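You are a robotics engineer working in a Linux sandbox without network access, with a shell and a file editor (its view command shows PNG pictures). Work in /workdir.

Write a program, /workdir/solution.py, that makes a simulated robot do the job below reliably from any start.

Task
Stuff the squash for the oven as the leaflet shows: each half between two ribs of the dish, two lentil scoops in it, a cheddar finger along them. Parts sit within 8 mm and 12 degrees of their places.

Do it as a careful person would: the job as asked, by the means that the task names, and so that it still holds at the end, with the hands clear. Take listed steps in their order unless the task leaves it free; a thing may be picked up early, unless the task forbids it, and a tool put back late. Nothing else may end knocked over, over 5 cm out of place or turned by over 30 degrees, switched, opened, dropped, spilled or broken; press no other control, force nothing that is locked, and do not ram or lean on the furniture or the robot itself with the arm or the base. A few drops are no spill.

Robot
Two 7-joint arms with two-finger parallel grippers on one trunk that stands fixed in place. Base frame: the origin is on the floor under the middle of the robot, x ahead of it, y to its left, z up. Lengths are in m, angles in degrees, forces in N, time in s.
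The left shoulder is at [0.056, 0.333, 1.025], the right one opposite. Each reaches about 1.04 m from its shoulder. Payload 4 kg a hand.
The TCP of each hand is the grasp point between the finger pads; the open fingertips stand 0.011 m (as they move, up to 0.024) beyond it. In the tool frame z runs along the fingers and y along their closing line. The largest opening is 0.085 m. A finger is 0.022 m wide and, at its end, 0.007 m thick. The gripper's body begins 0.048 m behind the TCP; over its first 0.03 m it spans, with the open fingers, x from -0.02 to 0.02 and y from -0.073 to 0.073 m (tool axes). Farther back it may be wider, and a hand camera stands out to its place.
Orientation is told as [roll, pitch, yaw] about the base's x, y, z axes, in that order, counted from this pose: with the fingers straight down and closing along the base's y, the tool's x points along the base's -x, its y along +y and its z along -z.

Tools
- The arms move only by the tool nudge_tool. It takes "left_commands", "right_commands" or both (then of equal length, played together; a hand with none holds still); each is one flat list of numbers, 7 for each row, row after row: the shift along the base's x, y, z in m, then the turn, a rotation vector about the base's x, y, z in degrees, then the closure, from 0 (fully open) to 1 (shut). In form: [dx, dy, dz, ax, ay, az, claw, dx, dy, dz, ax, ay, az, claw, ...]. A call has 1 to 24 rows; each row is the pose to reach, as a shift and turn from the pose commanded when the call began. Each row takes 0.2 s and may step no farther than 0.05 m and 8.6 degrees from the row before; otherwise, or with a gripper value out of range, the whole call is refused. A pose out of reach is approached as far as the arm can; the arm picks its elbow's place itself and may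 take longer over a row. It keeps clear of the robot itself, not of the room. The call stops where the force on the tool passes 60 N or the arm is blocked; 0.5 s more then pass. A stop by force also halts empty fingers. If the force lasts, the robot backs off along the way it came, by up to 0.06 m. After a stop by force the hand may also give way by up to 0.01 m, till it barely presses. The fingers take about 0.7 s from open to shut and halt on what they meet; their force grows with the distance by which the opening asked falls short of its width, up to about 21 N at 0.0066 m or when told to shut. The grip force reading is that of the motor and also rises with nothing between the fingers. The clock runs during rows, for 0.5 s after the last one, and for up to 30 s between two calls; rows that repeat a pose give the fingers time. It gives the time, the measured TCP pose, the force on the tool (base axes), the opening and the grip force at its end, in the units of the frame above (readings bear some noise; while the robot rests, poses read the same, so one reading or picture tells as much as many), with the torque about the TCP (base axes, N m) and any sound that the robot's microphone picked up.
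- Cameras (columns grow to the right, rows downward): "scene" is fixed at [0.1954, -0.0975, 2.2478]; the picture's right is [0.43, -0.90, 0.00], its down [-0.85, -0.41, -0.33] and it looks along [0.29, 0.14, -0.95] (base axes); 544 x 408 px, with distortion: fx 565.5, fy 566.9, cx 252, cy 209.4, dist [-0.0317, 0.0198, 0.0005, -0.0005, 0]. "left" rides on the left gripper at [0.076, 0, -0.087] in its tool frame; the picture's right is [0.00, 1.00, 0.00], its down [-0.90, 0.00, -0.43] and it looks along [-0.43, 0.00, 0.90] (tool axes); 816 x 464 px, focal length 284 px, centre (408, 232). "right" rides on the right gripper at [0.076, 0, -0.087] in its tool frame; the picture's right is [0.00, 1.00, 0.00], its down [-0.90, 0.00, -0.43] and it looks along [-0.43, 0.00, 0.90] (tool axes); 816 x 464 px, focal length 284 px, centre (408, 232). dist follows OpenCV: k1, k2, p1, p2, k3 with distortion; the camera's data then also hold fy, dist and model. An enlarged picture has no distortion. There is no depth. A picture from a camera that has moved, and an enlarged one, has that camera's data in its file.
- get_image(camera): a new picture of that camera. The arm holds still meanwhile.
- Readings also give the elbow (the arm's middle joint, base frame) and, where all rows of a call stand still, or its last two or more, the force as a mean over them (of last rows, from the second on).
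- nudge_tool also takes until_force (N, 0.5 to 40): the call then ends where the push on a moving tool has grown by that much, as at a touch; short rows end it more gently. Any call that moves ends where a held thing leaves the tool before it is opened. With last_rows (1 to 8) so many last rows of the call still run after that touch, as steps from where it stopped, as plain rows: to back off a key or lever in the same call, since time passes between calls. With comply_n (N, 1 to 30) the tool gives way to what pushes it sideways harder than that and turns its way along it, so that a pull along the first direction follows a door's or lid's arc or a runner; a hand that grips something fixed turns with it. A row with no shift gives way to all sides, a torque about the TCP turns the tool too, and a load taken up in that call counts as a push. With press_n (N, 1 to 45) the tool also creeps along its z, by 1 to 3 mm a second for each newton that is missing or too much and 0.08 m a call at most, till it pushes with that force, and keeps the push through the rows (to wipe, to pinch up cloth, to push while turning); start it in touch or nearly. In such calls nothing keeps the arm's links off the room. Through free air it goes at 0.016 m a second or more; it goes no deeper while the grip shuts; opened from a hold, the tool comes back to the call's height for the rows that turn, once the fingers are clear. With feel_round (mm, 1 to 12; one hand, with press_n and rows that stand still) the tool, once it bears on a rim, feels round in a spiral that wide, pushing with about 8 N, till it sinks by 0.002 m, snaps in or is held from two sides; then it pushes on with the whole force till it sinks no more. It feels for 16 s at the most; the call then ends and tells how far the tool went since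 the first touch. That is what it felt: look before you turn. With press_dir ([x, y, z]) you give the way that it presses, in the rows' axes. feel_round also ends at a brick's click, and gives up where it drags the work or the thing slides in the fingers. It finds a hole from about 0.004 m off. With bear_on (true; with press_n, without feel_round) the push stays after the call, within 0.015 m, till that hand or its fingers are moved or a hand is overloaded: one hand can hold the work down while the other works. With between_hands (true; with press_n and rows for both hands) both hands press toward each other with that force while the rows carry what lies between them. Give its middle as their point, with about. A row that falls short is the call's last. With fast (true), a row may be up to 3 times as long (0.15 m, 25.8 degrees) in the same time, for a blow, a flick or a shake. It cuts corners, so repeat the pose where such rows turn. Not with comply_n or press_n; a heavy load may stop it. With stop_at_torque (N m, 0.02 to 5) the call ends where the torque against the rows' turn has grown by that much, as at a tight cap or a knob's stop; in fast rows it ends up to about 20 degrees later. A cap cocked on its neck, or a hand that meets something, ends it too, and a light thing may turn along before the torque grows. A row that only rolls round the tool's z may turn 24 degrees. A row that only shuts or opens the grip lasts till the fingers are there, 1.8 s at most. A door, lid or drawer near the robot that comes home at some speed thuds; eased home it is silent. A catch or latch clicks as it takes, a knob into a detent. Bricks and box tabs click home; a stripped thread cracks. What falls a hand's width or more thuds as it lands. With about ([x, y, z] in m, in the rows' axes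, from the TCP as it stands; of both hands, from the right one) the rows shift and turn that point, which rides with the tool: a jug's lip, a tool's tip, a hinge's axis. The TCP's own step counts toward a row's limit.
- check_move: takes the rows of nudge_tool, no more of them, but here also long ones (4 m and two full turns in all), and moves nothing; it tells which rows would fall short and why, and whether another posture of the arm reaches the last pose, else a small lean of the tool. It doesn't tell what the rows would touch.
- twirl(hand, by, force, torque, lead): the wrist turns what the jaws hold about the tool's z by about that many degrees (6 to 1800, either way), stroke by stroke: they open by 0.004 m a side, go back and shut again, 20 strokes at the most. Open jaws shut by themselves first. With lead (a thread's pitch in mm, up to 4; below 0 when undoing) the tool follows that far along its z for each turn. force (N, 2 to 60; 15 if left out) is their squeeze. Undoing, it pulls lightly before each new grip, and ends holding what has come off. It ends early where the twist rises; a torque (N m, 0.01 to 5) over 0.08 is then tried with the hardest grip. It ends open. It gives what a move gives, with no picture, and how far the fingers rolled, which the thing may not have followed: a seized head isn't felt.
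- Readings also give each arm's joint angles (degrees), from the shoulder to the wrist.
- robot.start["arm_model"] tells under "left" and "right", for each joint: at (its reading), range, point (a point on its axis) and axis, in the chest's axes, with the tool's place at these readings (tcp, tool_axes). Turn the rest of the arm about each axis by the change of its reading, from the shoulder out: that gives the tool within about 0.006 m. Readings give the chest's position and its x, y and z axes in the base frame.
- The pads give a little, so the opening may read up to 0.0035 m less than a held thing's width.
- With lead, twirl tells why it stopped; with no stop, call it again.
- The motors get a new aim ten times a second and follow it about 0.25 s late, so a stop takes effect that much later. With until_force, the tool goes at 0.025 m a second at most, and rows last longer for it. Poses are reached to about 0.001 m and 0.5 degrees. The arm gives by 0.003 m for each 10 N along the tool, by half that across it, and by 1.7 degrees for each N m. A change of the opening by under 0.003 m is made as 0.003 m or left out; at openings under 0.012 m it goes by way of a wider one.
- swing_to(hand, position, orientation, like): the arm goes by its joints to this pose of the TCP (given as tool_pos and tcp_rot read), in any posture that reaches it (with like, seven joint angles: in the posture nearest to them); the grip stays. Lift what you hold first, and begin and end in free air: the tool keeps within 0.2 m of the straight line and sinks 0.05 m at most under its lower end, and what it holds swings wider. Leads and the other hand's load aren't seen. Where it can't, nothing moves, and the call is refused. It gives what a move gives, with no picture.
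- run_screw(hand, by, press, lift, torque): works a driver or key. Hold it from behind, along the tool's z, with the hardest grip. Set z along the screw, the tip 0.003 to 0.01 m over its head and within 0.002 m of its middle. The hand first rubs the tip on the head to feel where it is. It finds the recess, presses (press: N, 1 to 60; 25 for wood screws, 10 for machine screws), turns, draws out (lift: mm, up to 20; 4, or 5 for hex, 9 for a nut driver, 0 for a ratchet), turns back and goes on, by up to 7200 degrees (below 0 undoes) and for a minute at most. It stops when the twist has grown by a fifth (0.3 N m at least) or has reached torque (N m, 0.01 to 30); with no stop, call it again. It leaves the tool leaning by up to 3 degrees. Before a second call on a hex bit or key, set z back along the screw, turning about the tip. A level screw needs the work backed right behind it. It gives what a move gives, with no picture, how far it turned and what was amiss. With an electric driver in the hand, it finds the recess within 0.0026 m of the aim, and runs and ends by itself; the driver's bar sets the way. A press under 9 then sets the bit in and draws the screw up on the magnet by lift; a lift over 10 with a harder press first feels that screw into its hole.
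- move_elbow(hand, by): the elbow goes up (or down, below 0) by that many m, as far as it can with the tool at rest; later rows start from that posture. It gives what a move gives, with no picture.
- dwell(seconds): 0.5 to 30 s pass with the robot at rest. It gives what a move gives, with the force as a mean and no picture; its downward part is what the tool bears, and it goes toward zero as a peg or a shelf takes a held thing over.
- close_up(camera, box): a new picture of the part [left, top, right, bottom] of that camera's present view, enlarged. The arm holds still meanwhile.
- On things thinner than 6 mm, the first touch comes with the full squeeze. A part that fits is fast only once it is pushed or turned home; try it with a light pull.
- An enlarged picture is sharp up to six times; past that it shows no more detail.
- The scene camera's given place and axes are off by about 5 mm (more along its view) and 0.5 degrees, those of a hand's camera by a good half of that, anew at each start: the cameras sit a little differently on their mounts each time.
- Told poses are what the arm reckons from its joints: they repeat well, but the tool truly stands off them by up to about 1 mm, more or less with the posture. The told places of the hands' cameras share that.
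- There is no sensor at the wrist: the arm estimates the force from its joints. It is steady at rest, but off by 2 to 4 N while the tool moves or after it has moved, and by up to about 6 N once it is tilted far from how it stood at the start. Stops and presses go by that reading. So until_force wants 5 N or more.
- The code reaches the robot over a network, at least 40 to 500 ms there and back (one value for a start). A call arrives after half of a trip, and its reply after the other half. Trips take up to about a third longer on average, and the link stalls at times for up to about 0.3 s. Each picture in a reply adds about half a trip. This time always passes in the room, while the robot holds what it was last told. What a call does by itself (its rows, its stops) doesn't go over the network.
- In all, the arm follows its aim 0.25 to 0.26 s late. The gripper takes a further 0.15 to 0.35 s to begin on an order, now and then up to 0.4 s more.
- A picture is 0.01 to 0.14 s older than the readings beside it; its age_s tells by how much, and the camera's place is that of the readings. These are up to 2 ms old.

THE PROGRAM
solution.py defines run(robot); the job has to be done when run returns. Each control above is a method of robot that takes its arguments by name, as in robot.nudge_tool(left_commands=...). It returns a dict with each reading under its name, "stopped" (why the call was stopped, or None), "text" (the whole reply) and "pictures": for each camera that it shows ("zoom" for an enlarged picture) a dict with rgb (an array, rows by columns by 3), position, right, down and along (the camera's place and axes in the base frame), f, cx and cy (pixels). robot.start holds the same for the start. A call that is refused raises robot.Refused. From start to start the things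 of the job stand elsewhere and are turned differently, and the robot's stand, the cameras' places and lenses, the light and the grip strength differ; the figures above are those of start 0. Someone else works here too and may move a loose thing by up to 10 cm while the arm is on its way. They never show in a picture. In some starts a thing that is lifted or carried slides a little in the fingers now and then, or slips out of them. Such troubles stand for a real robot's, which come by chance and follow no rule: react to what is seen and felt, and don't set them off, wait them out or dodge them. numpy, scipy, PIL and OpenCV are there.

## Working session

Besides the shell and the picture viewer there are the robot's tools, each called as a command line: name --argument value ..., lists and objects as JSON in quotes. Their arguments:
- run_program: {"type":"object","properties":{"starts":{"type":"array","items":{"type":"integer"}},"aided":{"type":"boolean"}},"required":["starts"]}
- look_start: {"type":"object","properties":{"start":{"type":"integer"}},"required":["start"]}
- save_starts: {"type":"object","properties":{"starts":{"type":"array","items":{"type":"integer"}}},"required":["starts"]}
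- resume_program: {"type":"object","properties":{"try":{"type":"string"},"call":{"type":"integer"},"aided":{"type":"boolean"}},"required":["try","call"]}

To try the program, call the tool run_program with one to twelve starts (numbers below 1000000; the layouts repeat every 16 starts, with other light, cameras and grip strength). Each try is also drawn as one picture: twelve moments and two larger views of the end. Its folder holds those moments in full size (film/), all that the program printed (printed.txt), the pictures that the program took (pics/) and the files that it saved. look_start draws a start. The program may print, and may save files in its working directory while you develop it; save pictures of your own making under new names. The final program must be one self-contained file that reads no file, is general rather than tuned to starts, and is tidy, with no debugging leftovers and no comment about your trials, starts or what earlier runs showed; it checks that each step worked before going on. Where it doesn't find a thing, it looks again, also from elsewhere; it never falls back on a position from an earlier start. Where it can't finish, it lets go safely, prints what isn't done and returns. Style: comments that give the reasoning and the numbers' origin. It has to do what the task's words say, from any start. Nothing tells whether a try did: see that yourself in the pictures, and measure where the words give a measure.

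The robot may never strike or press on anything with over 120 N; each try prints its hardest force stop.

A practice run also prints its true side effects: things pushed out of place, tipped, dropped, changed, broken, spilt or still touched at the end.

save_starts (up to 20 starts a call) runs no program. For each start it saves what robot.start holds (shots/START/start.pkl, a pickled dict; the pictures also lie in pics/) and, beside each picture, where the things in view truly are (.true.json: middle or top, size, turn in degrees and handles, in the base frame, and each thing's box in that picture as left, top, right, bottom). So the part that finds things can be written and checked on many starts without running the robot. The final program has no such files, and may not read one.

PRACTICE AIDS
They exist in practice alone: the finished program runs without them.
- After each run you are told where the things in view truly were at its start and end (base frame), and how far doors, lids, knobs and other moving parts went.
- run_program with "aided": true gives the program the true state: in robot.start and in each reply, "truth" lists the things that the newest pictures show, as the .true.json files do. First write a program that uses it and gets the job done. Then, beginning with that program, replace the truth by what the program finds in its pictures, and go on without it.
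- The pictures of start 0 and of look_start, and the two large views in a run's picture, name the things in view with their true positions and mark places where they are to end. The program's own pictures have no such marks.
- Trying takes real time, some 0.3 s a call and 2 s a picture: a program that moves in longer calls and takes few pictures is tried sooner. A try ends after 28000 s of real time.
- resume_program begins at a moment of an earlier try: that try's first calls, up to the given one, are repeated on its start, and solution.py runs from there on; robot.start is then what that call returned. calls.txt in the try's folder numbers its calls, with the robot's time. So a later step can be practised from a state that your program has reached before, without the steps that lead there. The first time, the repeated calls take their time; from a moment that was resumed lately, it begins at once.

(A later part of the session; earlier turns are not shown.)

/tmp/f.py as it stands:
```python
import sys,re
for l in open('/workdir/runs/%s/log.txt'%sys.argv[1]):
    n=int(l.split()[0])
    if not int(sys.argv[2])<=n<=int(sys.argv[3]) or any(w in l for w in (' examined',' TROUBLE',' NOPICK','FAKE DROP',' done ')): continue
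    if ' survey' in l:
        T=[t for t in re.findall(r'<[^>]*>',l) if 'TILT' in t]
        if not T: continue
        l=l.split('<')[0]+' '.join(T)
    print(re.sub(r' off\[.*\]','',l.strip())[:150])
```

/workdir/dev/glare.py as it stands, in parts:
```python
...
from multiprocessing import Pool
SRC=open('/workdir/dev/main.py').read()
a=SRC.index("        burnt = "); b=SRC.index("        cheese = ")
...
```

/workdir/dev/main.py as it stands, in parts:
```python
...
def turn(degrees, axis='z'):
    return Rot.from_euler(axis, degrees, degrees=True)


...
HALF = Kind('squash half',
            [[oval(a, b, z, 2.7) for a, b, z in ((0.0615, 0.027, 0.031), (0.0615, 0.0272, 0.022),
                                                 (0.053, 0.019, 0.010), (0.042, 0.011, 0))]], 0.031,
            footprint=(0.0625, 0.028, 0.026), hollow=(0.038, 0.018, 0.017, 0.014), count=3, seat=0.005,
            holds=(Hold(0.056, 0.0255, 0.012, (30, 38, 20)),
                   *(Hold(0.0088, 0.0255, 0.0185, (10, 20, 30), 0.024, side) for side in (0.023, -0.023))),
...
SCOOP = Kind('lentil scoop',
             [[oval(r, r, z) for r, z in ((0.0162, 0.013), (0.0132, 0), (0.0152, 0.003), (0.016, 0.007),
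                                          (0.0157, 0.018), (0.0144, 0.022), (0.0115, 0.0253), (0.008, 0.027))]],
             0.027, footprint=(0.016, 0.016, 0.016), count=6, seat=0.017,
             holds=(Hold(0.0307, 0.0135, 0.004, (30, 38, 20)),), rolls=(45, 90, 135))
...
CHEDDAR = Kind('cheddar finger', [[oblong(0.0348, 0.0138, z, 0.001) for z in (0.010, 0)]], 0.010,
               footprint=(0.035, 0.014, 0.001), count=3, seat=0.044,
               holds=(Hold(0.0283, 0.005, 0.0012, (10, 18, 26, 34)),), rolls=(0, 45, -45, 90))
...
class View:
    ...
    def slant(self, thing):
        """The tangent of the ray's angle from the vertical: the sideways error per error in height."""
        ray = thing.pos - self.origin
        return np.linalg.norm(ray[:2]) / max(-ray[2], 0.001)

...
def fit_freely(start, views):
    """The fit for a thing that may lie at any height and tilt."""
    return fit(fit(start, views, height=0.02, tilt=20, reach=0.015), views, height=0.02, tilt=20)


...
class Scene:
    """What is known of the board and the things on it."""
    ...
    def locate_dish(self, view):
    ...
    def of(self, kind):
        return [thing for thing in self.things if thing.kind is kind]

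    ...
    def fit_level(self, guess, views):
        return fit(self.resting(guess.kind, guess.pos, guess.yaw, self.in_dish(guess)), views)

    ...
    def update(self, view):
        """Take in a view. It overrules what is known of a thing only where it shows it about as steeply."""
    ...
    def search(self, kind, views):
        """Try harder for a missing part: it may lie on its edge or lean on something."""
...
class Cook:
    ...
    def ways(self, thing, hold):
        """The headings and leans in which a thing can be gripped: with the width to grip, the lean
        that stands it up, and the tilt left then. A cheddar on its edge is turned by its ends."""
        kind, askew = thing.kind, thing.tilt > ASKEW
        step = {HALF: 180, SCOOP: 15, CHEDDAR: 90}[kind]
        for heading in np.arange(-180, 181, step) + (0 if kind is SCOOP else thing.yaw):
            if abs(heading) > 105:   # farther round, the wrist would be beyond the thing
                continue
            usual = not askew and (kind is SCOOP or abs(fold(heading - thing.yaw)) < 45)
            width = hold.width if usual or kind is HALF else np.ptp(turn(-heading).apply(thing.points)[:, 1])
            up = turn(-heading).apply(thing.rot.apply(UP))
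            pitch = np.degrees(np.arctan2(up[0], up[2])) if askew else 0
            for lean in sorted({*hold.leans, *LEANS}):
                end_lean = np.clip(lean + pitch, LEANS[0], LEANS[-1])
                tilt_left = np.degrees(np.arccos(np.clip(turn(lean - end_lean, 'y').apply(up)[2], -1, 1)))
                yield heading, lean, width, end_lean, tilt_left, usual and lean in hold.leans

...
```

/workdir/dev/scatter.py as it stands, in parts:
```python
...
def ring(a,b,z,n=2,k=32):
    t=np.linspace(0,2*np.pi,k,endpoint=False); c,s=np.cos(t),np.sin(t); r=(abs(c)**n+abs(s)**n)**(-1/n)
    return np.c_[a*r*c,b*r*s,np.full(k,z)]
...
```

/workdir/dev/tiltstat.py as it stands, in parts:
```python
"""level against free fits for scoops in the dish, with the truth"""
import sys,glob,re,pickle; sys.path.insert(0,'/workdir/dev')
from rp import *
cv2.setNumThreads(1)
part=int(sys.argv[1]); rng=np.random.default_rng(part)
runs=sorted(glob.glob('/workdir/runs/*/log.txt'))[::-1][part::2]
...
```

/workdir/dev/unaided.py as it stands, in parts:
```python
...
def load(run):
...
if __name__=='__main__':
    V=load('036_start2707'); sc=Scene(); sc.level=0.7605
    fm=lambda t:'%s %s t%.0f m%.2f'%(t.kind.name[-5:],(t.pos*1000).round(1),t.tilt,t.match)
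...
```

```bash
cd /workdir && python3 /tmp/f.py 043_start90 310 551 | grep -v "picked"; echo; python3 /tmp/f.py 043_start91 515 790 | grep -v "picked" | head -40; cat > /tmp/b.py <<'EOF'
import pickle,sys
O=pickle.load(open('/workdir/runs/%s/out.pkl'%sys.argv[1],'rb'))
import re
for n,r in enumerate(O):
    t=r.get('text','')
    m=re.findall(r'[^\n]*(?:sound|crack|broke|squash[e])[^\n]*',t)
    if m: print(n,m[0][:120])
print([ (n,s,round(r[s+'_finger_force'],1),round(r[s+'_finger_gap'],4)) for n,r in enumerate(O) for s in('left','right') if r.get(s+'_finger_force',0)>13 and r['call']=='nudge_tool'][:30])
EOF
python3 /tmp/b.py 043_start90; python3 /tmp/b.py 043_start91
```

```text
316 572s inspect <scoop 699.7 269.4 773.4 y4.1 t0 m1.00 s1.00 err 0.7 0.4 0.4>
316 572s plan [left h0 l30>30 w30.7 o45 direct
322 582s grip 0.0307 0.0272 0.0291 8.3
324 587s FAKE 0.0291 6 14
324 587s NODELIVER
338 606s survey False <scoop 705.6 94.1 799.6 y-85.5 t90 m0.78 s1.00 err -0.4 1.1 -1.4 TILT64>
346 616s inspect <scoop 706.9 93.1 799.7 y-4.4 t69 m0.88 s1.00 err 0.9 0.1 -1.3 TILT64>
346 616s plan [right h90 l55>-10 w32.4 o46 ASIDE
354 633s grip 0.03238 0.0255 0.0277 9.6
356 640s FAKE 0.0277 20 24
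357 642s LAID [638.7, -150.1, 843.7]
364 663s SWING
376 684s inspect <scoop 659.9 -151.2 773.4 y-1.3 t0 m1.00 s1.00 err 0.9 -0.2 0.4>
376 684s plan [right h0 l30>30 w30.7 o45 direct
380 693s stopped right stopped in row 3 (right hand): the held thing left the tool; -1.2 -0.6 1.5 [0.2, 0.0, -0.2] [31.7, 46.0, 14.9, 101.0, 11.0, 6.6
382 697s stopped right stopped in row 3 (right hand): the held thing left the tool; -0.2 0 -0.9 [0.1, -0.1, -0.1] [31.7, 45.9, 14.8, 101.0, 11.0, 6.6,
384 700s grip 0.0307 0.0258 0.028 5.7
386 705s FAKE 0.028 6 13
386 705s NODELIVER
400 724s survey False <scoop 673.0 50.2 790.9 y15.0 t87 m0.88 s1.00 err -0.0 -0.8 -0.1 TILT88>
408 734s inspect <scoop 673.1 49.8 790.6 y16.2 t84 m0.90 s1.00 err 0.1 -1.2 -0.4 TILT88>
408 734s plan [left h0 l0>0 w31.8 o46 ASIDE
416 748s grip 0.03179 0.0255 0.028 9
420 757s LAID [681.7, 239.8, 808.6]
434 777s survey False <scoop 675.3 242.2 773.1 y-4.0 t0 m0.99 s1.00 err 0.3 0.2 -0.9 TILT88>
444 796s inspect <scoop 674.9 240.9 773.7 y4.4 t86 m0.97 s1.00 err -0.1 -1.1 -0.3 TILT88>
444 796s plan [left h-75 l-10>55 w33.1 o47 ASIDE
450 810s grip 0.03314 0.0286 0.0305 7.3
455 823s LAID [693.1, 270.3, 788.5]
473 855s inspect <scoop 698.7 271.8 773.0 y3.2 t0 m1.00 s1.00 err 0.7 -0.2 0.0>
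473 855s plan [left h0 l30>30 w30.7 o45 direct
479 866s grip 0.0307 0.0272 0.0297 7.6
481 870s FAKE 0.0297 4 14
481 870s NODELIVER
495 889s survey False <scoop 671.7 134.6 790.1 y82.5 t89 m0.91 s1.00 err -0.3 0.6 -1.9 TILT88>
503 899s inspect <scoop 672.1 134.8 790.2 y79.8 t87 m0.78 s1.00 err 0.1 0.8 -1.8 TILT88>
503 899s plan [left h0 l0>0 w33.0 o47 ASIDE
515 926s grip 0.03298 0.0224 0.0249 10.4
516 927s stopped left stopped in row 3 (left hand): the held thing left the tool;  -1.5 0.1 -1 [0.3, -0.4, 13.0] [29.2, 58.4, 31.8, 52.9, -28.0, 75.0,
530 946s survey False <scoop 671.0 134.4 789.7 y-88.5 t85 m0.88 s1.00 err 0.0 0.4 -2.3 TILT88>
538 956s inspect <scoop 671.5 134.3 790.1 y86.9 t86 m0.76 s1.00 err 0.5 0.3 -1.9 TILT88>
538 956s plan [left h0 l0>0 w32.4 o46 ASIDE
548 981s stopped left stopped in row 3 (left hand): the held thing left the tool;  0.7 0.5 1 [0.5, 0.0, -0.6] [30.1, 59.8, 32.1, 55.6, -28.7, 71.0, -2
551 986s NOGRIP 0.03239 0.04639 0.0468 0

518 905s grip 0.0307 0.028 0.0308 5.4
520 910s FAKE 0.0308 7 15
520 910s NODELIVER
527 929s SWING
535 939s survey False <scoop 657.9 -145.5 780.8 y-87.9 t64 m0.80 s1.00 err 1.9 -0.5 0.8 TILT88> <scoop 570.2 -143.2 799.3 y11.4 t135 m0.94 s1.00 err 0
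543 950s inspect <scoop 570.1 -142.9 799.5 y45.0 t137 m0.95 s1.00 err 0.1 -0.9 -2.5 TILT50>
543 950s plan [right h90 l55>-10 w32.5 o47 ASIDE
550 971s stopped right stopped in row 3 (right hand): the held thing left the tool; -1.7 0.7 2.5 [0.4, 0.1, -0.2] [-30.0, 63.6, -37.2, 90.9, -30.6, 45
556 981s grip 0.03252 0.0266 0.0284 4.7
561 995s LAID [582.4, -298.4, 796.0]
568 1016s SWING
576 1027s survey False <scoop 570.6 -302.0 773.8 y0.0 t0 m1.00 s1.00 err 0.6 -0.0 -1.2 TILT88> <scoop 658.2 -145.5 780.6 y86.0 t66 m0.83 s1.00 err 2.2
586 1047s inspect <scoop 571.1 -301.9 774.3 y89.0 t85 m0.99 s1.00 err 1.1 0.1 -0.7 TILT88>
586 1047s plan [right h0 l-10>55 w32.5 o47 ASIDE
592 1060s stopped right stopped in row 3 (right hand): the held thing left the tool; -0.2 0.9 2.4 [0.0, -0.5, -0.1] [2.1, 50.6, -1.1, 78.4, 0.1, 61.0,
593 1062s NOGRIP 0.03252 0.04652 0.0467 0.1
607 1083s survey False <scoop 570.5 -301.7 773.8 y-1.2 t0 m0.99 s1.00 err 0.5 -0.7 -1.2 TILT88> <scoop 657.9 -145.3 780.9 y70.6 t63 m0.83 s1.00 err 1.
611 1096s inspect <scoop 647.6 -365.1 773.9 y7.4 t0 m1.00 s1.00 err 0.6 -0.1 0.9>
611 1096s plan [right h0 l30>30 w30.7 o45 direct
615 1104s grip 0.0307 0.028 0.0304 5.7
626 1121s inspect <scoop 647.9 -435.3 773.8 y0.6 t0 m1.00 s1.00 err 0.9 -0.3 0.8>
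626 1121s plan [right h0 l30>30 w30.7 o45 direct
630 1129s grip 0.0307 0.028 0.0308 5.4
641 1146s inspect <scoop 568.2 -450.2 773.9 y11.0 t0 m1.00 s1.00 err 1.2 -0.2 0.9>
641 1146s plan [right h0 l30>30 w30.7 o45 direct
645 1153s grip 0.0307 0.028 0.0304 6.5
662 1176s inspect <scoop 571.3 -301.8 774.6 y-82.6 t85 m0.96 s1.00 err 1.3 -0.8 -0.4 TILT88>
662 1176s plan [right h15 l0>55 w33.2 o47 ASIDE
668 1188s stopped right stopped in row 3 (right hand): the held thing left the tool; 0.2 1.1 2.1 [0.0, 0.0, -0.1] [-21.5, 53.8, -44.1, 90.1, -136.6, -
673 1197s NOGRIP 0.03318 0.04718 0.0472 0
680 1221s SWING
688 1232s survey False <scoop 657.9 -145.3 780.7 y72.1 t64 m0.80 s1.00 err 1.9 -0.3 0.7 TILT88> <scoop 570.8 -302.3 773.9 y-1.0 t0 m0.96 s1.00 err 0.8
698 1255s inspect <scoop 571.7 -302.5 773.3 y-88.8 t84 m0.82 s1.00 err 1.7 -0.5 -1.7 TILT88>
698 1255s plan [right h0 l-10>55 w32.6 o47 ASIDE
708 1273s grip 0.03263 0.0251 0.0272 5.3
712 1284s LAID [589.9, -317.7, 789.4]
726 1306s survey False <scoop 658.2 -145.5 780.3 y85.5 t64 m0.82 s1.00 err 2.2 -0.5 0.3 TILT88>
736 1327s inspect <scoop 594.6 -318.3 773.5 y3.1 t0 m0.94 s1.00 err 0.6 -0.3 0.5>
736 1327s plan [right h0 l30>30 w30.7 o45 direct
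744 1341s grip 0.0307 0.0239 0.026 6.2
[(178, 'left', 25.8, 0.028)]
[(200, 'left', 16.1, 0.0104), (256, 'left', 13.1, 0.0104)]
```

```bash
cd /workdir && cat > /tmp/g.py <<'EOF'
import pickle,sys,numpy as np
O=pickle.load(open('/workdir/runs/%s/out.pkl'%sys.argv[1],'rb'))
for rng in sys.argv[2:]:
    a,b=map(int,rng.split('-'))
    for n in range(a,b+1):
        r=O[n]
        if r['call']!='nudge_tool': continue
        k=[x for x in r['args'] if x.endswith('commands')][0]; s=k.split('_')[0]; rows=np.array(r['args'][k]).reshape(-1,7)
        print(n,'%.1f'%r['time'],'d',(rows[-1,:3]*1000).round().astype(int),'ask %.1f gap %.1f F %.1f'%(85*(1-rows[-1,6]),1000*r[s+'_finger_gap'],r[s+'_finger_force']),'w',np.round(r[s+'_wrist_force']).astype(int),(r['stopped'] or '')[-28:])
    print()
EOF
python3 /tmp/g.py 043_start91 517-520 547-561 591-593 667-673 703-712 739-746
```

```text
517 903.3 d [  0   0 -35] ask 44.7 gap 45.2 F 0.1 w [-2 -1  1] 
518 905.0 d [0 0 0] ask 28.0 gap 30.8 F 5.4 w [-2 -1  1] 
519 906.8 d [ 0  0 55] ask 28.0 gap 30.8 F 6.0 w [-1 -2 -2] 
520 909.5 d [  1 249   0] ask 36.5 gap 36.9 F 0.1 w [-1 -1 -1] 

547 965.7 d [  70  396 -198] ask 46.5 gap 46.4 F 0.1 w [-1  1  2] 
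549 968.5 d [  1   0 -38] ask 46.5 gap 46.4 F 0.1 w [-2  0  3] 
550 970.8 d [0 0 0] ask 29.8 gap 32.4 F 0.1 w [-2  1  2] pose is now the measured one
551 972.4 d [0 0 0] ask 46.5 gap 46.4 F 0.2 w [-2  1  2] 
552 974.1 d [0 0 0] ask 29.9 gap 30.4 F 0.0 w [-2  1  3] 
553 975.8 d [0 0 0] ask 46.5 gap 46.4 F 0.1 w [-2  1  2] 
554 977.7 d [0 0 0] ask 27.9 gap 29.1 F 3.6 w [-2  1  3] 
555 979.5 d [0 0 0] ask 46.5 gap 46.4 F 0.0 w [-2  1  2] 
556 981.4 d [0 0 0] ask 26.6 gap 28.4 F 4.7 w [-2  0  3] 
557 982.9 d [ 0  0 32] ask 26.6 gap 28.4 F 4.8 w [-1  0  0] 
558 988.5 d [  13 -144    0] ask 26.6 gap 28.4 F 4.9 w [-1  1 -1] 
559 990.3 d [-1 -1  0] ask 26.6 gap 28.4 F 5.0 w [-2  2  1] 
560 993.4 d [  0   0 -50] ask 26.6 gap 28.4 F 5.1 w [0 0 3] 
561 995.1 d [0 0 0] ask 41.5 gap 42.0 F 0.2 w [0 0 3] 

591 1058.1 d [0 0 0] ask 46.5 gap 46.4 F 0.0 w [0 1 3] 
592 1060.3 d [0 0 0] ask 27.9 gap 34.8 F 1.7 w [0 1 2] pose is now the measured one
593 1062.2 d [0 0 0] ask 46.5 gap 46.7 F 0.1 w [0 1 2] 

667 1186.0 d [0 0 0] ask 47.2 gap 47.2 F 0.1 w [0 1 2] 
668 1188.2 d [0 0 0] ask 27.9 gap 30.8 F 0.0 w [0 1 2] pose is now the measured one
669 1189.8 d [0 0 0] ask 47.2 gap 47.2 F 0.1 w [0 1 2] 
670 1191.5 d [0 0 0] ask 28.3 gap 28.4 F 0.5 w [0 1 2] 
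671 1193.2 d [0 0 0] ask 47.2 gap 47.2 F 0.1 w [0 1 2] 
672 1194.8 d [0 0 0] ask 25.9 gap 27.6 F 3.4 w [0 1 2] 
673 1196.7 d [0 0 0] ask 47.2 gap 47.2 F 0.0 w [0 1 2] 

703 1264.4 d [0 0 0] ask 46.6 gap 47.2 F 0.1 w [-1  1  2] 
704 1266.1 d [0 0 0] ask 27.9 gap 28.4 F 0.0 w [-1  1  2] 
705 1267.8 d [0 0 0] ask 46.6 gap 47.2 F 0.1 w [-1  1  2] 
706 1269.7 d [0 0 0] ask 25.9 gap 27.6 F 2.2 w [-1  1  2] 
707 1271.3 d [0 0 0] ask 46.6 gap 47.2 F 0.1 w [-1  1  2] 
708 1273.4 d [0 0 0] ask 25.1 gap 27.2 F 5.3 w [-1  1  2] 
709 1275.3 d [ 0  0 59] ask 25.1 gap 27.2 F 5.3 w [ 0  1 -1] 
710 1278.9 d [ 15 -16   0] ask 25.1 gap 27.2 F 4.6 w [-2 -3 -1] 
711 1282.2 d [  0   1 -58] ask 25.1 gap 27.2 F 4.9 w [-2 -2 -1] 
712 1284.3 d [0 0 0] ask 41.6 gap 41.3 F 0.0 w [-2 -1  0] 

739 1332.4 d [  0   1 -35] ask 44.7 gap 44.8 F 0.0 w [-1  0  2] 
740 1334.1 d [0 0 0] ask 28.0 gap 27.6 F 0.0 w [-1 -1  2] 
741 1335.7 d [0 0 0] ask 44.7 gap 44.8 F 0.1 w [-1 -1  2] 
742 1337.6 d [0 0 0] ask 25.1 gap 26.4 F 4.6 w [-1 -1  2] 
743 1339.3 d [0 0 0] ask 44.7 gap 44.8 F 0.1 w [-1 -1  1] 
744 1341.0 d [0 0 0] ask 23.9 gap 26.0 F 6.2 w [-1 -2  1] 
745 1342.8 d [ 0  0 55] ask 23.9 gap 26.0 F 6.2 w [-1 -3 -2] 
746 1344.9 d [ 16 137   0] ask 23.9 gap 26.0 F 6.1 w [ 0 -2 -1] 
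```

```bash
cd /workdir && python3 /tmp/f.py 043_start90 118 310 | grep -v "picked\|SWING\|NODELIVER" | cut -c1-125; python3 /tmp/g.py 043_start90 174-181 508-516 | cut -c1-90
```

```text
118 204s LAID [691.7, 209.8, 845.4]
132 224s survey False <scoop 706.6 177.6 799.3 y76.2 t82 m0.95 s1.00 err -0.4 0.6 -1.7 TILT83>
135 230s stopped right None -0.1 0.3 -0.6 [2.3, 53.1, 0.2] [47.2, 79.1, -6.7, 2.1, 19.8, 86.2, -46.9]
140 234s inspect <scoop 706.7 177.0 799.9 y77.2 t83 m0.94 s0.97 err -0.3 0.0 -1.1 TILT83>
140 234s plan [left h-15 l55>-10 w32.5 o46 ASIDE
146 252s stopped left stopped in row 3 (left hand): the held thing left the tool;  -1.4 3.2 1.2 [0.4, 0.3, 0.3] [-19.7, 63.1,
146 252s grip 0.03245 0.02975 0.0325 1.3
162 287s survey False <scoop 708.5 177.7 798.4 y75.4 t79 m0.95 s1.00 err 0.5 0.7 -1.6 TILT80>
165 292s stopped right None -0.1 0 -0.5 [2.7, 53.7, 0.6] [47.1, 79.2, -1.5, 1.7, 14.5, 86.2, -46.4]
170 297s inspect <scoop 708.5 177.0 799.2 y69.0 t80 m0.93 s0.98 err 0.5 0.0 -0.8 TILT80>
170 297s plan [left h-15 l55>-10 w32.4 o46 ASIDE
178 317s stopped left stopped in row 3 (left hand): the held thing left the tool;  0.9 2.2 1.1 [0.2, -0.8, -0.1] [-6.9, 53.7,
180 320s grip 0.0324 0.0255 0.0277 10.5
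184 330s LAID [689.2, 250.0, 797.5]
200 355s inspect <scoop 672.3 -145.1 773.6 y2.8 t0 m1.00 s1.00 err 0.3 -0.1 0.6>
200 355s plan [right h0 l30>30 w30.7 o45 direct
204 362s grip 0.0307 0.028 0.0305 8.2
218 386s inspect <scoop 681.2 249.1 773.5 y5.3 t0 m1.00 s1.00 err 0.2 0.1 0.5>
218 386s plan [left h0 l30>30 w30.7 o45 direct
226 400s grip 0.0307 0.0255 0.0277 9.2
228 405s FAKE 0.0277 10 13
242 424s survey False <scoop 686.1 -29.9 790.1 y-81.1 t86 m0.96 s1.00 err 0.1 0.1 -1.9 TILT88>
250 434s inspect <scoop 686.4 -29.7 790.8 y-83.4 t83 m0.89 s1.00 err 0.4 0.3 -1.2 TILT88>
250 434s plan [right h90 l38>55 w30.4 o36 ASIDE
258 452s grip 0.03037 0.0235 0.0255 8.8
262 463s LAID [692.1, 269.4, 797.7]
276 483s survey False <scoop 716.9 270.7 773.5 y1.3 t0 m0.97 s1.00 err 0.9 -0.3 -1.5 TILT88>
284 494s inspect <scoop 716.4 270.3 774.1 y2.0 t87 m0.98 s1.00 err 0.4 -0.7 -0.9 TILT88>
284 494s plan [left h-90 l-10>55 w32.4 o46 ASIDE
292 511s grip 0.03237 0.0272 0.0297 6.9
297 526s LAID [693.3, 269.2, 789.5]
175 311.7 d [  0   1 -31] ask 46.4 gap 46.5 F 0.1 w [4 0 2] 
176 313.3 d [0 0 0] ask 29.7 gap 29.7 F 0.6 w [2 2 2] 
177 314.9 d [0 0 0] ask 46.4 gap 46.5 F 0.0 w [2 2 2] 
178 317.2 d [0 0 0] ask 27.2 gap 28.0 F 25.8 w [1 2 1] pose is now the measured one
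179 318.6 d [0 0 0] ask 46.4 gap 46.8 F 0.1 w [1 2 1] 
180 320.3 d [0 0 0] ask 25.5 gap 27.7 F 10.5 w [0 2 2] 
181 321.7 d [ 0  0 25] ask 25.5 gap 27.7 F 9.9 w [ 1  2 -1] 

508 913.4 d [  0   1 -22] ask 47.0 gap 46.8 F 0.2 w [-3  0  1] 
509 915.0 d [0 0 0] ask 30.3 gap 30.0 F 0.1 w [-3  0  1] 
510 916.6 d [0 0 0] ask 47.0 gap 46.8 F 0.1 w [-3  0  1] 
511 918.3 d [0 0 0] ask 27.5 gap 28.0 F 0.1 w [-3 -1  2] 
512 919.9 d [0 0 0] ask 47.0 gap 46.8 F 0.2 w [-3 -1  2] 
513 921.7 d [0 0 0] ask 25.5 gap 24.9 F 4.1 w [0 1 3] 
514 923.5 d [0 0 0] ask 47.0 gap 47.6 F 0.0 w [ 0 -1  0] 
515 925.9 d [0 0 0] ask 22.4 gap 24.9 F 10.4 w [0 0 2] 
516 926.9 d [ 0  0 40] ask 22.4 gap 21.3 F 0.1 w [-2  0 -1] pose is now the measured one
```

```bash
cd /workdir && cat > /tmp/h.py <<'EOF'
import glob,re,pickle,numpy as np,collections
rows=[]
for lg in sorted(glob.glob('/workdir/runs/0[234]*/log.txt')):
    L=open(lg).read().split('\n')
    if not any('ASIDE' in l for l in L): continue
    O=pickle.load(open(lg.replace('log.txt','out.pkl'),'rb'))
    for i,l in enumerate(L):
        if ' plan ' in l and 'ASIDE' in l and 'inspect <scoop' in L[i-1]:
            n=int(l.split()[0]); g=next((x for x in L[i+1:i+8] if re.search(r' (grip|NOGRIP|NOPICK)',x)),None)
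            if g is None or 'NOPICK' in g: continue
            m=int(g.split()[0]); seq=[]
            for r in O[n+1:m+1]:
                if r['call']!='nudge_tool': continue
                k=[x for x in r['args'] if x.endswith('commands')][0]; s=k.split('_')[0]; R=np.array(r['args'][k]).reshape(-1,7); ask=85*(1-R[-1,6])
                if len(R)==3 and abs(R[:,:3]).max()<1e-6 and ask<33: seq.append('%.1f>%.1f/%.0f%s'%(ask,1000*r[s+'_finger_gap'],r[s+'_finger_force'],'!' if r['stopped'] else ''))
            z=float(re.search(r'<scoop [-\d.]+ [-\d.]+ ([\d.]+)',L[i-1])[1])
            rows.append((z>777,lg.split('/')[-2][:3]+lg.split('/')[-2][9:],n,re.search(r'l-?\d+>-?\d+ w[\d.]+',l)[0],'z%.0f'%z,'NO' if 'NOGRIP' in g else 'ok',' '.join(seq)))
for r in rows:
    if not r[0] and r[1][:3]>='022': print(*r[1:])
print(len(rows))
EOF
python3 /tmp/h.py
```

```text
02241 362 l55>-10 w32.6 z775 ok 29.9>30.4/2 27.9>29.9/4
02242 174 l-10>55 w32.9 z776 ok 30.2>31.4/1 28.9>30.7/3
02242 268 l-10>55 w32.4 z775 ok 29.7>30.4/1 27.9>29.4/5 26.9>29.4/6
02242 366 l-10>55 w32.5 z775 ok 29.8>30.7/1 28.2>30.1/4
02242 475 l0>-10 w30.4 z776 ok 27.7>27.5/0 25.0>25.3/0! 22.8>25.0/6
02242 511 l55>-10 w33.3 z775 NO 30.6>39.7/1!
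02242 540 l-10>55 w32.4 z774 ok 29.7>30.1/1 27.6>29.4/2
02244 301 l-10>55 w32.4 z775 ok 29.7>30.4/1 27.9>30.1/4
02355 283 l55>-10 w32.6 z775 ok 29.9>30.8/3 28.3>30.4/7
02358 358 l55>-10 w33.2 z775 ok 30.5>31.4/2 28.9>31.1/3
02359 455 l-10>55 w32.4 z776 ok 29.7>30.5/2 28.0>29.5/6 27.0>29.3/9
0301052 185 l55>-10 w32.4 z774 ok 29.7>30.8/3 28.3>30.4/6
0301052 220 l55>-10 w32.4 z775 ok 29.7>30.4/2 27.9>29.6/5 27.1>29.6/7
03476 257 l55>-10 w32.4 z774 ok 29.7>31.2/3 28.7>30.5/5
03476 291 l55>-10 w32.3 z775 ok 29.6>30.5/2 28.0>29.5/5 27.0>29.5/6
03478 284 l55>-10 w32.5 z775 ok 29.8>29.6/5! 27.1>28.8/7 26.3>28.8/10
03478 408 l-10>55 w32.4 z774 ok 29.7>30.0/0 27.5>29.2/5 26.7>28.8/8
03479 200 l55>-10 w32.8 z775 ok 30.1>31.2/3 28.7>30.7/5
03986 265 l-10>55 w33.0 z776 ok 30.3>31.6/2 29.1>30.7/4 28.2>30.7/6
03986 365 l55>-10 w32.3 z774 ok 29.6>30.4/1 27.9>30.0/5
03986 399 l55>-10 w32.4 z776 ok 29.7>30.4/2 27.9>30.0/4
03986 513 l55>-10 w32.4 z775 ok 29.7>30.4/0 27.9>29.5/6 27.0>29.3/9
03986 625 l55>-10 w32.4 z776 ok 29.7>30.4/2 27.9>29.5/4 27.0>29.3/8
03987 205 l-10>55 w32.6 z775 ok 29.9>30.8/2 28.3>30.0/5 27.5>30.0/6
04390 284 l-10>55 w32.4 z774 ok 29.7>30.5/2 28.0>29.7/4 27.2>29.7/7
04390 444 l-10>55 w33.1 z774 ok 30.4>31.1/3 28.6>30.5/7
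04391 586 l-10>55 w32.5 z774 NO 29.8>30.4/0 27.9>34.8/2!
04391 662 l0>55 w33.2 z775 NO 30.5>30.4/0 27.9>30.8/0! 28.3>28.4/0 25.9>27.6/3
04391 698 l-10>55 w32.6 z773 ok 29.9>30.4/0 27.9>28.4/0 25.9>27.6/2 25.1>27.2/5
119
```

```bash
cd /workdir && python3 - <<'EOF'
s=open('dev/main.py').read()
def rep(a,b):
    global s
    assert s.count(a)==1,(s.count(a),a)
    s=s.replace(a,b)
rep('''        step = {HALF: 180, SCOOP: 15, CHEDDAR: 90}[kind]
''','''        step = {HALF: 180, SCOOP: 15, CHEDDAR: 90}[kind]
        give = max(np.ptp(kind.ring[:, 1]) - hold.width, 0)   # a scoop feels narrower than it looks
''')
rep('''np.ptp(turn(-heading).apply(thing.points)[:, 1])
''','''np.ptp(turn(-heading).apply(thing.points)[:, 1]) - give
''')
open('dev/main.py','w').write(s)
EOF
awk 'length>120' dev/main.py; cp dev/main.py dev/main_v5c.py; cat dev/main.py dev/log.py dev/stress.py > solution.py
```

```text
(no output)
```

run_program --starts '[90,91,93,94]' --aided true

```text
start 90: the program ran to its end; ended at 1038 s after 595 calls; force stops 0; side effects: none; picture: runs/044_start90/film.png
truly, at the start (base frame, m): hollow squash half middle [0.712, 0.405, 0.775], turned -90.0 degrees; lentil stuffing scoop middle [0.747, -0.145, 0.773], turned -90.0 degrees; lentil stuffing scoop middle [0.672, -0.145, 0.773], turned -90.0 degrees; cheddar finger middle [0.602, 0.375, 0.765], turned 0.0 degrees; hollow squash half middle [0.712, 0.322, 0.775], turned -90.0 degrees; lentil stuffing scoop middle [0.747, -0.215, 0.773], turned -90.0 degrees; lentil stuffing scoop middle [0.672, -0.215, 0.773], turned -90.0 degrees; cheddar finger middle [0.602, 0.26, 0.765], turned 0.0 degrees; hollow squash half middle [0.712, 0.239, 0.775], turned -90.0 degrees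; lentil stuffing scoop middle [0.734, -0.269, 0.773], turned -128.0 degrees; lentil stuffing scoop middle [0.672, -0.285, 0.773], turned -90.0 degrees; cheddar finger middle [0.593, -0.217, 0.765], turned -161.0 degrees; walnut carving board middle [0.672, 0.05, 0.755], turned -90.0 degrees; ribbed oven dish middle [0.694, 0.05, 0.773], turned -90.0 degrees
truly, at the end (base frame, m): hollow squash half middle [0.693, 0.133, 0.78], turned -90.0 degrees; lentil stuffing scoop middle [0.705, -0.034, 0.79], turned -107.0 degrees; lentil stuffing scoop middle [0.709, 0.053, 0.79], turned -164.0 degrees; cheddar finger middle [0.695, 0.133, 0.809], turned 91.0 degrees; hollow squash half middle [0.692, 0.052, 0.78], turned -88.0 degrees; lentil stuffing scoop middle [0.711, 0.132, 0.79], turned 19.0 degrees; lentil stuffing scoop middle [0.678, 0.131, 0.79], turned 77.0 degrees; cheddar finger middle [0.693, 0.052, 0.809], turned 92.0 degrees; hollow squash half middle [0.693, -0.032, 0.78], turned -90.0 degrees; lentil stuffing scoop middle [0.673, 0.05, 0.79], turned -133.0 degrees; lentil stuffing scoop middle [0.673, -0.031, 0.79], turned -99.0 degrees; cheddar finger middle [0.694, -0.032, 0.809], turned -90.0 degrees; cream side plate middle [0.753, 0.612, 0.76], turned -7.0 degrees
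All three halves are stuffed.
calls 595 troubles 12 drops 7 max tilt 0

start 91: the program ran to its end; ended at 1186 s after 669 calls; force stops 0; side effects: none; picture: runs/044_start91/film.png
truly, at the start (base frame, m): hollow squash half middle [0.612, 0.255, 0.775], turned -90.0 degrees; lentil stuffing scoop middle [0.647, -0.295, 0.773], turned -90.0 degrees; lentil stuffing scoop middle [0.555, -0.308, 0.773], turned 147.0 degrees; cheddar finger middle [0.502, 0.225, 0.765], turned 0.0 degrees; hollow squash half middle [0.612, 0.172, 0.775], turned -90.0 degrees; lentil stuffing scoop middle [0.647, -0.365, 0.773], turned -90.0 degrees; lentil stuffing scoop middle [0.572, -0.365, 0.773], turned -90.0 degrees; cheddar finger middle [0.502, 0.11, 0.765], turned 0.0 degrees; hollow squash half middle [0.612, 0.089, 0.775], turned -90.0 degrees; lentil stuffing scoop middle [0.647, -0.435, 0.773], turned -90.0 degrees; lentil stuffing scoop middle [0.567, -0.45, 0.773], turned 6.0 degrees; cheddar finger middle [0.502, -0.365, 0.765], turned 0.0 degrees; ribbed oven dish middle [0.594, -0.1, 0.773], turned -90.0 degrees; walnut carving board middle [0.572, -0.1, 0.755], turned -90.0 degrees; squash leaflet middle [0.835, -0.285, 0.883], turned -88.0 degrees
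truly, at the end (base frame, m): hollow squash half middle [0.594, -0.021, 0.78], turned -90.0 degrees; lentil stuffing scoop middle [0.61, -0.02, 0.79], turned -90.0 degrees; lentil stuffing scoop middle [0.536, -0.141, 0.78], turned 172.0 degrees; cheddar finger middle [0.502, 0.225, 0.765], turned 0.0 degrees; hollow squash half middle [0.592, -0.179, 0.78], turned -89.0 degrees; lentil stuffing scoop middle [0.611, -0.101, 0.79], turned -93.0 degrees; lentil stuffing scoop middle [0.577, -0.021, 0.79], turned -90.0 degrees; cheddar finger middle [0.502, 0.11, 0.765], turned 0.0 degrees; hollow squash half middle [0.598, -0.103, 0.78], turned -93.0 degrees; lentil stuffing scoop middle [0.579, -0.101, 0.79], turned -164.0 degrees; lentil stuffing scoop middle [0.611, -0.177, 0.795], turned -176.0 degrees; cheddar finger middle [0.502, -0.365, 0.765], turned 0.0 degrees; cream side plate middle [0.731, 0.457, 0.76], turned 6.0 degrees
Not in place: 1 x lentil scoop, 3 x cheddar finger
calls 669 troubles 17 drops 7 max tilt 88

start 93: the program ran to its end; ended at 1906 s after 1051 calls; force stops 0; side effects: sq scoop11 broken; picture: runs/044_start93/film.png
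truly, at the start (base frame, m): hollow squash half middle [0.662, 0.405, 0.775], turned -90.0 degrees; lentil stuffing scoop middle [0.697, -0.145, 0.773], turned -90.0 degrees; lentil stuffing scoop middle [0.622, -0.145, 0.773], turned -90.0 degrees; cheddar finger middle [0.552, 0.375, 0.765], turned 0.0 degrees; hollow squash half middle [0.662, 0.322, 0.775], turned -90.0 degrees; lentil stuffing scoop middle [0.694, -0.198, 0.773], turned -160.0 degrees; lentil stuffing scoop middle [0.622, -0.215, 0.773], turned -90.0 degrees; cheddar finger middle [0.542, 0.274, 0.765], turned 47.0 degrees; hollow squash half middle [0.662, 0.239, 0.775], turned -90.0 degrees; lentil stuffing scoop middle [0.697, -0.285, 0.773], turned -90.0 degrees; lentil stuffing scoop middle [0.62, -0.268, 0.773], turned -62.0 degrees; cheddar finger middle [0.552, -0.215, 0.765], turned 0.0 degrees; walnut carving board middle [0.622, 0.05, 0.755], turned -90.0 degrees; ribbed oven dish middle [0.644, 0.05, 0.773], turned -90.0 degrees
truly, at the end (base frame, m): hollow squash half middle [0.643, 0.131, 0.78], turned -90.0 degrees; lentil stuffing scoop middle [0.63, -0.029, 0.79], turned 158.0 degrees; lentil stuffing scoop middle [0.661, 0.132, 0.79], turned -91.0 degrees; cheddar finger middle [0.645, 0.131, 0.809], turned 90.0 degrees; hollow squash half middle [0.643, 0.05, 0.78], turned -91.0 degrees; lentil stuffing scoop middle [0.625, 0.132, 0.79], turned -166.0 degrees; lentil stuffing scoop middle [0.661, 0.05, 0.793], turned 13.0 degrees; cheddar finger middle [0.611, 0.011, 0.774], turned 90.0 degrees; hollow squash half middle [0.644, -0.032, 0.78], turned -101.0 degrees; lentil stuffing scoop middle [0.663, -0.037, 0.79], turned -102.0 degrees; lentil stuffing scoop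 middle [0.625, 0.049, 0.79], turned -63.0 degrees; cheddar finger middle [0.647, -0.036, 0.809], turned -103.0 degrees; cream side plate middle [0.734, 0.615, 0.76], turned -15.0 degrees
Not in place: 1 x squash half, 1 x cheddar finger
calls 1051 troubles 26 drops 7 max tilt 129

start 94: the program ran to its end; ended at 1336 s after 685 calls; force stops 0; side effects: none; picture: runs/044_start94/film.png
truly, at the start (base frame, m): hollow squash half middle [0.612, 0.405, 0.775], turned -90.0 degrees; lentil stuffing scoop middle [0.647, -0.145, 0.773], turned -90.0 degrees; lentil stuffing scoop middle [0.572, -0.145, 0.773], turned -90.0 degrees; cheddar finger middle [0.502, 0.375, 0.765], turned 0.0 degrees; hollow squash half middle [0.612, 0.322, 0.775], turned -90.0 degrees; lentil stuffing scoop middle [0.643, -0.208, 0.773], turned 106.0 degrees; lentil stuffing scoop middle [0.572, -0.215, 0.773], turned -90.0 degrees; cheddar finger middle [0.502, 0.26, 0.765], turned 0.0 degrees; hollow squash half middle [0.612, 0.239, 0.775], turned -90.0 degrees; lentil stuffing scoop middle [0.647, -0.285, 0.773], turned -90.0 degrees; lentil stuffing scoop middle [0.572, -0.285, 0.773], turned -90.0 degrees; cheddar finger middle [0.502, -0.215, 0.765], turned 0.0 degrees; ribbed oven dish middle [0.594, 0.05, 0.773], turned -90.0 degrees; walnut carving board middle [0.572, 0.05, 0.755], turned -90.0 degrees; squash leaflet middle [0.825, -0.126, 0.883], turned -86.0 degrees
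truly, at the end (base frame, m): hollow squash half middle [0.593, 0.132, 0.78], turned -90.0 degrees; lentil stuffing scoop middle [0.608, 0.132, 0.79], turned -91.0 degrees; lentil stuffing scoop middle [0.579, 0.052, 0.79], turned -91.0 degrees; cheddar finger middle [0.594, 0.132, 0.809], turned 90.0 degrees; hollow squash half middle [0.593, 0.05, 0.78], turned -91.0 degrees; lentil stuffing scoop middle [0.576, 0.132, 0.79], turned 103.0 degrees; lentil stuffing scoop middle [0.612, 0.049, 0.79], turned 133.0 degrees; cheddar finger middle [0.594, 0.049, 0.809], turned -91.0 degrees; hollow squash half middle [0.592, -0.031, 0.78], turned -90.0 degrees; lentil stuffing scoop middle [0.609, -0.031, 0.79], turned -90.0 degrees; lentil stuffing scoop middle [0.575, -0.03, 0.79], turned -90.0 degrees; cheddar finger middle [0.594, -0.03, 0.809], turned 90.0 degrees; cream side plate middle [0.615, 0.567, 0.76], turned 1.0 degrees
All three halves are stuffed.
calls 685 troubles 16 drops 7 max tilt 180
```

```bash
cd /workdir && cp dev/main.py solution.py; python3 /tmp/f.py 044_start91 400 670 | grep -v "picked\|SWING\|NODELIVER\| plan .*direct\| grip " | sed -E 's/ s1.00//g; s/ err [-0-9. ]+ TILT/ TILT/g' | cut -c1-170 | tail -n 22; cat dev/slips.py | head -30
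```

```text
425 745s survey False <scoop 536.2 -142.1 782.2 y84.3 t73 m0.79 TILT88>
429 759s inspect <scoop 613.8 -264.1 774.1 y-6.6 t0 m1.00 err 0.8 -0.1 1.1>
447 790s inspect <scoop 567.7 -450.5 774.1 y12.1 t0 m1.00 err 0.7 -0.5 1.1>
453 801s FAKE 0.0304 5 12
467 822s survey False <scoop 561.5 -255.8 774.1 y-1.3 t0 m1.00 TILT180> <scoop 536.5 -141.8 782.2 y77.9 t73 m0.81 err 0.5 
477 842s inspect <scoop 561.7 -257.4 774.9 y-16.6 t180 m0.92 TILT180>
477 842s plan [right h90 l55>-10 w30.7 o45 ASIDE
486 867s LAID [581.0, -298.2, 794.8]
501 902s survey False <scoop 581.4 -299.4 774.1 y-0.1 t0 m1.00 TILT88> <scoop 536.0 -142.0 781.6 y-84.6 t72 m0.81 err 0.
511 922s inspect <scoop 580.4 -299.8 775.5 y88.5 t87 m0.99 TILT88>
511 922s plan [right h0 l55>-10 w30.8 o45 ASIDE
521 944s LAID [579.7, -296.7, 793.2]
535 965s survey False <scoop 536.2 -142.1 781.9 y-74.2 t73 m0.80 TILT88>
539 979s inspect <scoop 579.7 -296.8 774.1 y1.4 t0 m1.00 err 0.7 0.2 1.1>
565 1016s survey False <scoop 616.3 -178.6 791.5 y-41.3 t0 m0.75 TILT56> <scoop 536.2 -142.1 782.2 y-81.9 t72 m0.83 err 
573 1029s inspect <scoop 616.3 -178.4 792.0 y-49.6 t0 m0.69 TILT56>
574 1033s stopped left None 1.5 0 -1.3 [0.4, -1.0, 18.1] [56.9, 72.8, 56.2, 2.3, -40.9, 94.8, -52.5]
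602 1076s survey False <scoop 536.3 -141.5 781.3 y-87.5 t73 m0.82 TILT88> <scoop 611.4 -176.4 791.3 y-3.5 t0 m0.65 err 0.
624 1110s survey True <scoop 611.0 -176.5 797.1 y-62.2 t48 m0.94 TILT57> <scoop 536.4 -142.2 782.5 y-87.6 t69 m0.83 err 0
632 1124s inspect <scoop 612.1 -177.4 791.8 y-77.9 t0 m0.63 TILT57>
645 1143s survey False <scoop 536.5 -141.3 781.6 y-84.3 t72 m0.82 TILT88> <scoop 611.3 -176.3 791.3 y-73.2 t0 m0.63 err 0
667 1176s survey True <scoop 612.4 -177.7 791.4 y-65.7 t0 m0.56 TILT57> <scoop 536.2 -142.1 782.6 y86.4 t70 m0.84 err 0.
import pickle, glob, sys, numpy as np
for p in sorted(glob.glob('/workdir/runs/%s*/out.pkl' % (sys.argv[1] if len(sys.argv)>1 else ''))):
    try: o = pickle.load(open(p,'rb'))
    except Exception: continue
    if not isinstance(o, list) or not o or not isinstance(o[0], dict): continue
    tilted=set()
    for n, r in enumerate(o):
        if 'left the tool' in str(r.get('stopped')):
            side = 'left' if 'left hand' in r['stopped'] else 'right'
            g = next(m for m in range(n-1,0,-1) if side+'_finger_gap' in o[m] and o[m][side+'_finger_force']<0.8)
            pos=np.array(r[side+'_tool_pos']); g1=o[g+1]
            print(p.split('/')[-2], n, r['stopped'][:18], 'gap %.3f'%g1.get(side+'_finger_gap',0), 'moved', np.round((pos-np.array(g1.get(side+'_tool_pos',pos)))*1000), 'after %.1fs'%(r['time']-g1.get('time',0)))
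        for t in r.get('truth') or []:
            if t.get('tilt',0)>8 and t['name'].split()[-1] in ('half','scoop','finger'):
                k=(t['name'],round(t['tilt']/10))
                if k not in tilted: tilted.add(k); print('    ',p.split('/')[-2], n, 'TILT', t['name'], t['tilt'], t['centre'], t['foot_top_z'])
```

```bash
cd /workdir && sed -i "s#^runs=sorted.*#runs=sorted(sum((glob.glob('/workdir/runs/%s*/log.txt'%p) for p in sys.argv[2:]),[]))[::-1][part%2::2]#; s#rng=np.random.default_rng(part)#rng=np.random.default_rng(part)#" dev/tiltstat.py && (OMP_NUM_THREADS=1 python3 dev/tiltstat.py 2 038 039 041 042 043 044 > /tmp/ts2.txt 2>&1 &  OMP_NUM_THREADS=1 python3 dev/tiltstat.py 3 038 039 041 042 043 044 > /tmp/ts3.txt 2>&1; wait) ; cat > /tmp/an3.py <<'EOF'
import pickle,numpy as np
R=sum((pickle.load(open('/tmp/tilt%d.pkl'%i,'rb')) for i in range(4)),[])
def line(r): return ' '.join(map(str,(r['run'][:3]+r['run'][9:],r['n'],r['what'][:3],'TT',r['tt'],'tz%.3f'%r['tz'],'nv',r['nv'],'lm%.2f fm%.2f fs%.2f gain%.2f ft%.0f dz%.1f'%(r['lm'],r['fm'],r['fs'],r['fs']/max(r['ls'],.01),r['ft'],1000*(r['fpos'][2]-r['lpos'][2])))))
hollow=[r for r in R if r['hl'] is not None and abs(r['hl'][0])<0.03 and abs(r['hl'][1])<0.012 and r['tz']<0.8]
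print('true slants'); [print(line(r)) for r in hollow if 9<r['tt']<75]
seated=[r for r in hollow if r['tt']<9]; print('seated',len(seated))
[print(line(r)) for r in sorted(seated,key=lambda r:-r['fs']/r['ls']) if r['fs']>1.3*r['ls'] and 9<r['ft']<171]
for g in (1.2,1.3,1.35,1.4,1.5): print(g,sum(r['lm']<0.92 and r['fs']>g*r['ls'] and 9<r['ft']<171 for r in seated))
EOF
python3 /tmp/an3.py; python3 - <<'EOF'
import sys; sys.path.insert(0,'/workdir/dev')
from unaided import *
V=load('036_start2707'); sc=Scene(); sc.locate_dish(V[15][0]()); sc.locate_dish(V[286][0]()); vs=[V[n][0]() for n in (293,295,297)]
for level in (0.7585,0.7595,0.7605):
    sc.level=level; sc.things=[]
    for v in vs: sc.update(v)
    out=[]
    for g in sc.of(SCOOP):
        w=sorted(vs,key=lambda v:v.slant(g)); w=w[:1]+[v for v in w[1:] if v.slant(g)<0.8]; lev=sc.fit_level(g,w)
        f=max((fit_freely(replace(g,rot=turn(y)*turn(r,'x')),w) for y in range(0,360,45) for r in SCOOP.rolls),key=lambda t:t.snug); out.append('%.2f/t%.0f'%(f.snug/lev.snug,f.tilt))
    print('2707',level,out)
EOF
```

```text
true slants
04491 565 sur TT 56 tz0.796 nv 2 lm0.70 fm0.91 fs0.75 gain1.58 ft59 dz5.1
04491 573 ins TT 56 tz0.796 nv 4 lm0.68 fm0.90 fs0.73 gain1.46 ft54 dz3.6
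04491 602 sur TT 57 tz0.795 nv 2 lm0.57 fm0.85 fs0.68 gain1.70 ft50 dz5.1
04491 624 sur TT 57 tz0.795 nv 2 lm0.54 fm0.95 fs0.82 gain1.97 ft48 dz7.3
04491 632 ins TT 57 tz0.795 nv 4 lm0.63 fm0.95 fs0.78 gain1.72 ft51 dz3.7
04491 645 sur TT 57 tz0.795 nv 2 lm0.56 fm0.86 fs0.68 gain1.81 ft49 dz4.6
04491 667 sur TT 57 tz0.795 nv 2 lm0.56 fm0.93 fs0.78 gain1.94 ft47 dz6.1
seated 1728
02042 653 ins TT 0 tz0.790 nv 3 lm0.57 fm0.77 fs0.60 gain1.48 ft34 dz3.8
03478 408 ins TT 0 tz0.790 nv 1 lm0.66 fm0.95 fs0.84 gain1.48 ft130 dz-19.6
04491 573 ins TT 0 tz0.790 nv 1 lm0.66 fm0.91 fs0.81 gain1.42 ft143 dz-16.9
04491 573 ins TT 0 tz0.790 nv 1 lm0.67 fm0.91 fs0.77 gain1.35 ft151 dz-15.6
02042 549 ins TT 0 tz0.790 nv 3 lm0.67 fm0.85 fs0.69 gain1.34 ft28 dz2.2
0414909 177 ins TT 0 tz0.790 nv 3 lm0.70 fm0.85 fs0.75 gain1.34 ft170 dz-0.4
04493 414 sur TT 0 tz0.790 nv 2 lm0.74 fm0.78 fs0.70 gain1.34 ft20 dz4.0
02148 202 sur TT 0 tz0.790 nv 2 lm0.79 fm0.87 fs0.78 gain1.33 ft13 dz3.8
04493 322 sur TT 0 tz0.790 nv 2 lm0.68 fm0.79 fs0.68 gain1.33 ft164 dz0.1
04390 444 ins TT 0 tz0.790 nv 2 lm0.67 fm0.78 fs0.65 gain1.31 ft156 dz-1.1
03478 547 sur TT 0 tz0.790 nv 2 lm0.78 fm0.86 fs0.74 gain1.31 ft21 dz3.9
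1.2 46
1.3 11
1.35 4
1.4 3
1.5 0
2707 0.7585 ['1.15/t167', '1.39/t43', '1.10/t170', '1.16/t176', '1.11/t168', '1.09/t177']
2707 0.7595 ['1.11/t13', '1.26/t42', '1.06/t169', '1.07/t176', '1.08/t168', '1.05/t177']
2707 0.7605 ['1.08/t14', '1.15/t43', '1.05/t170', '1.04/t177', '1.05/t168', '1.05/t177']
```

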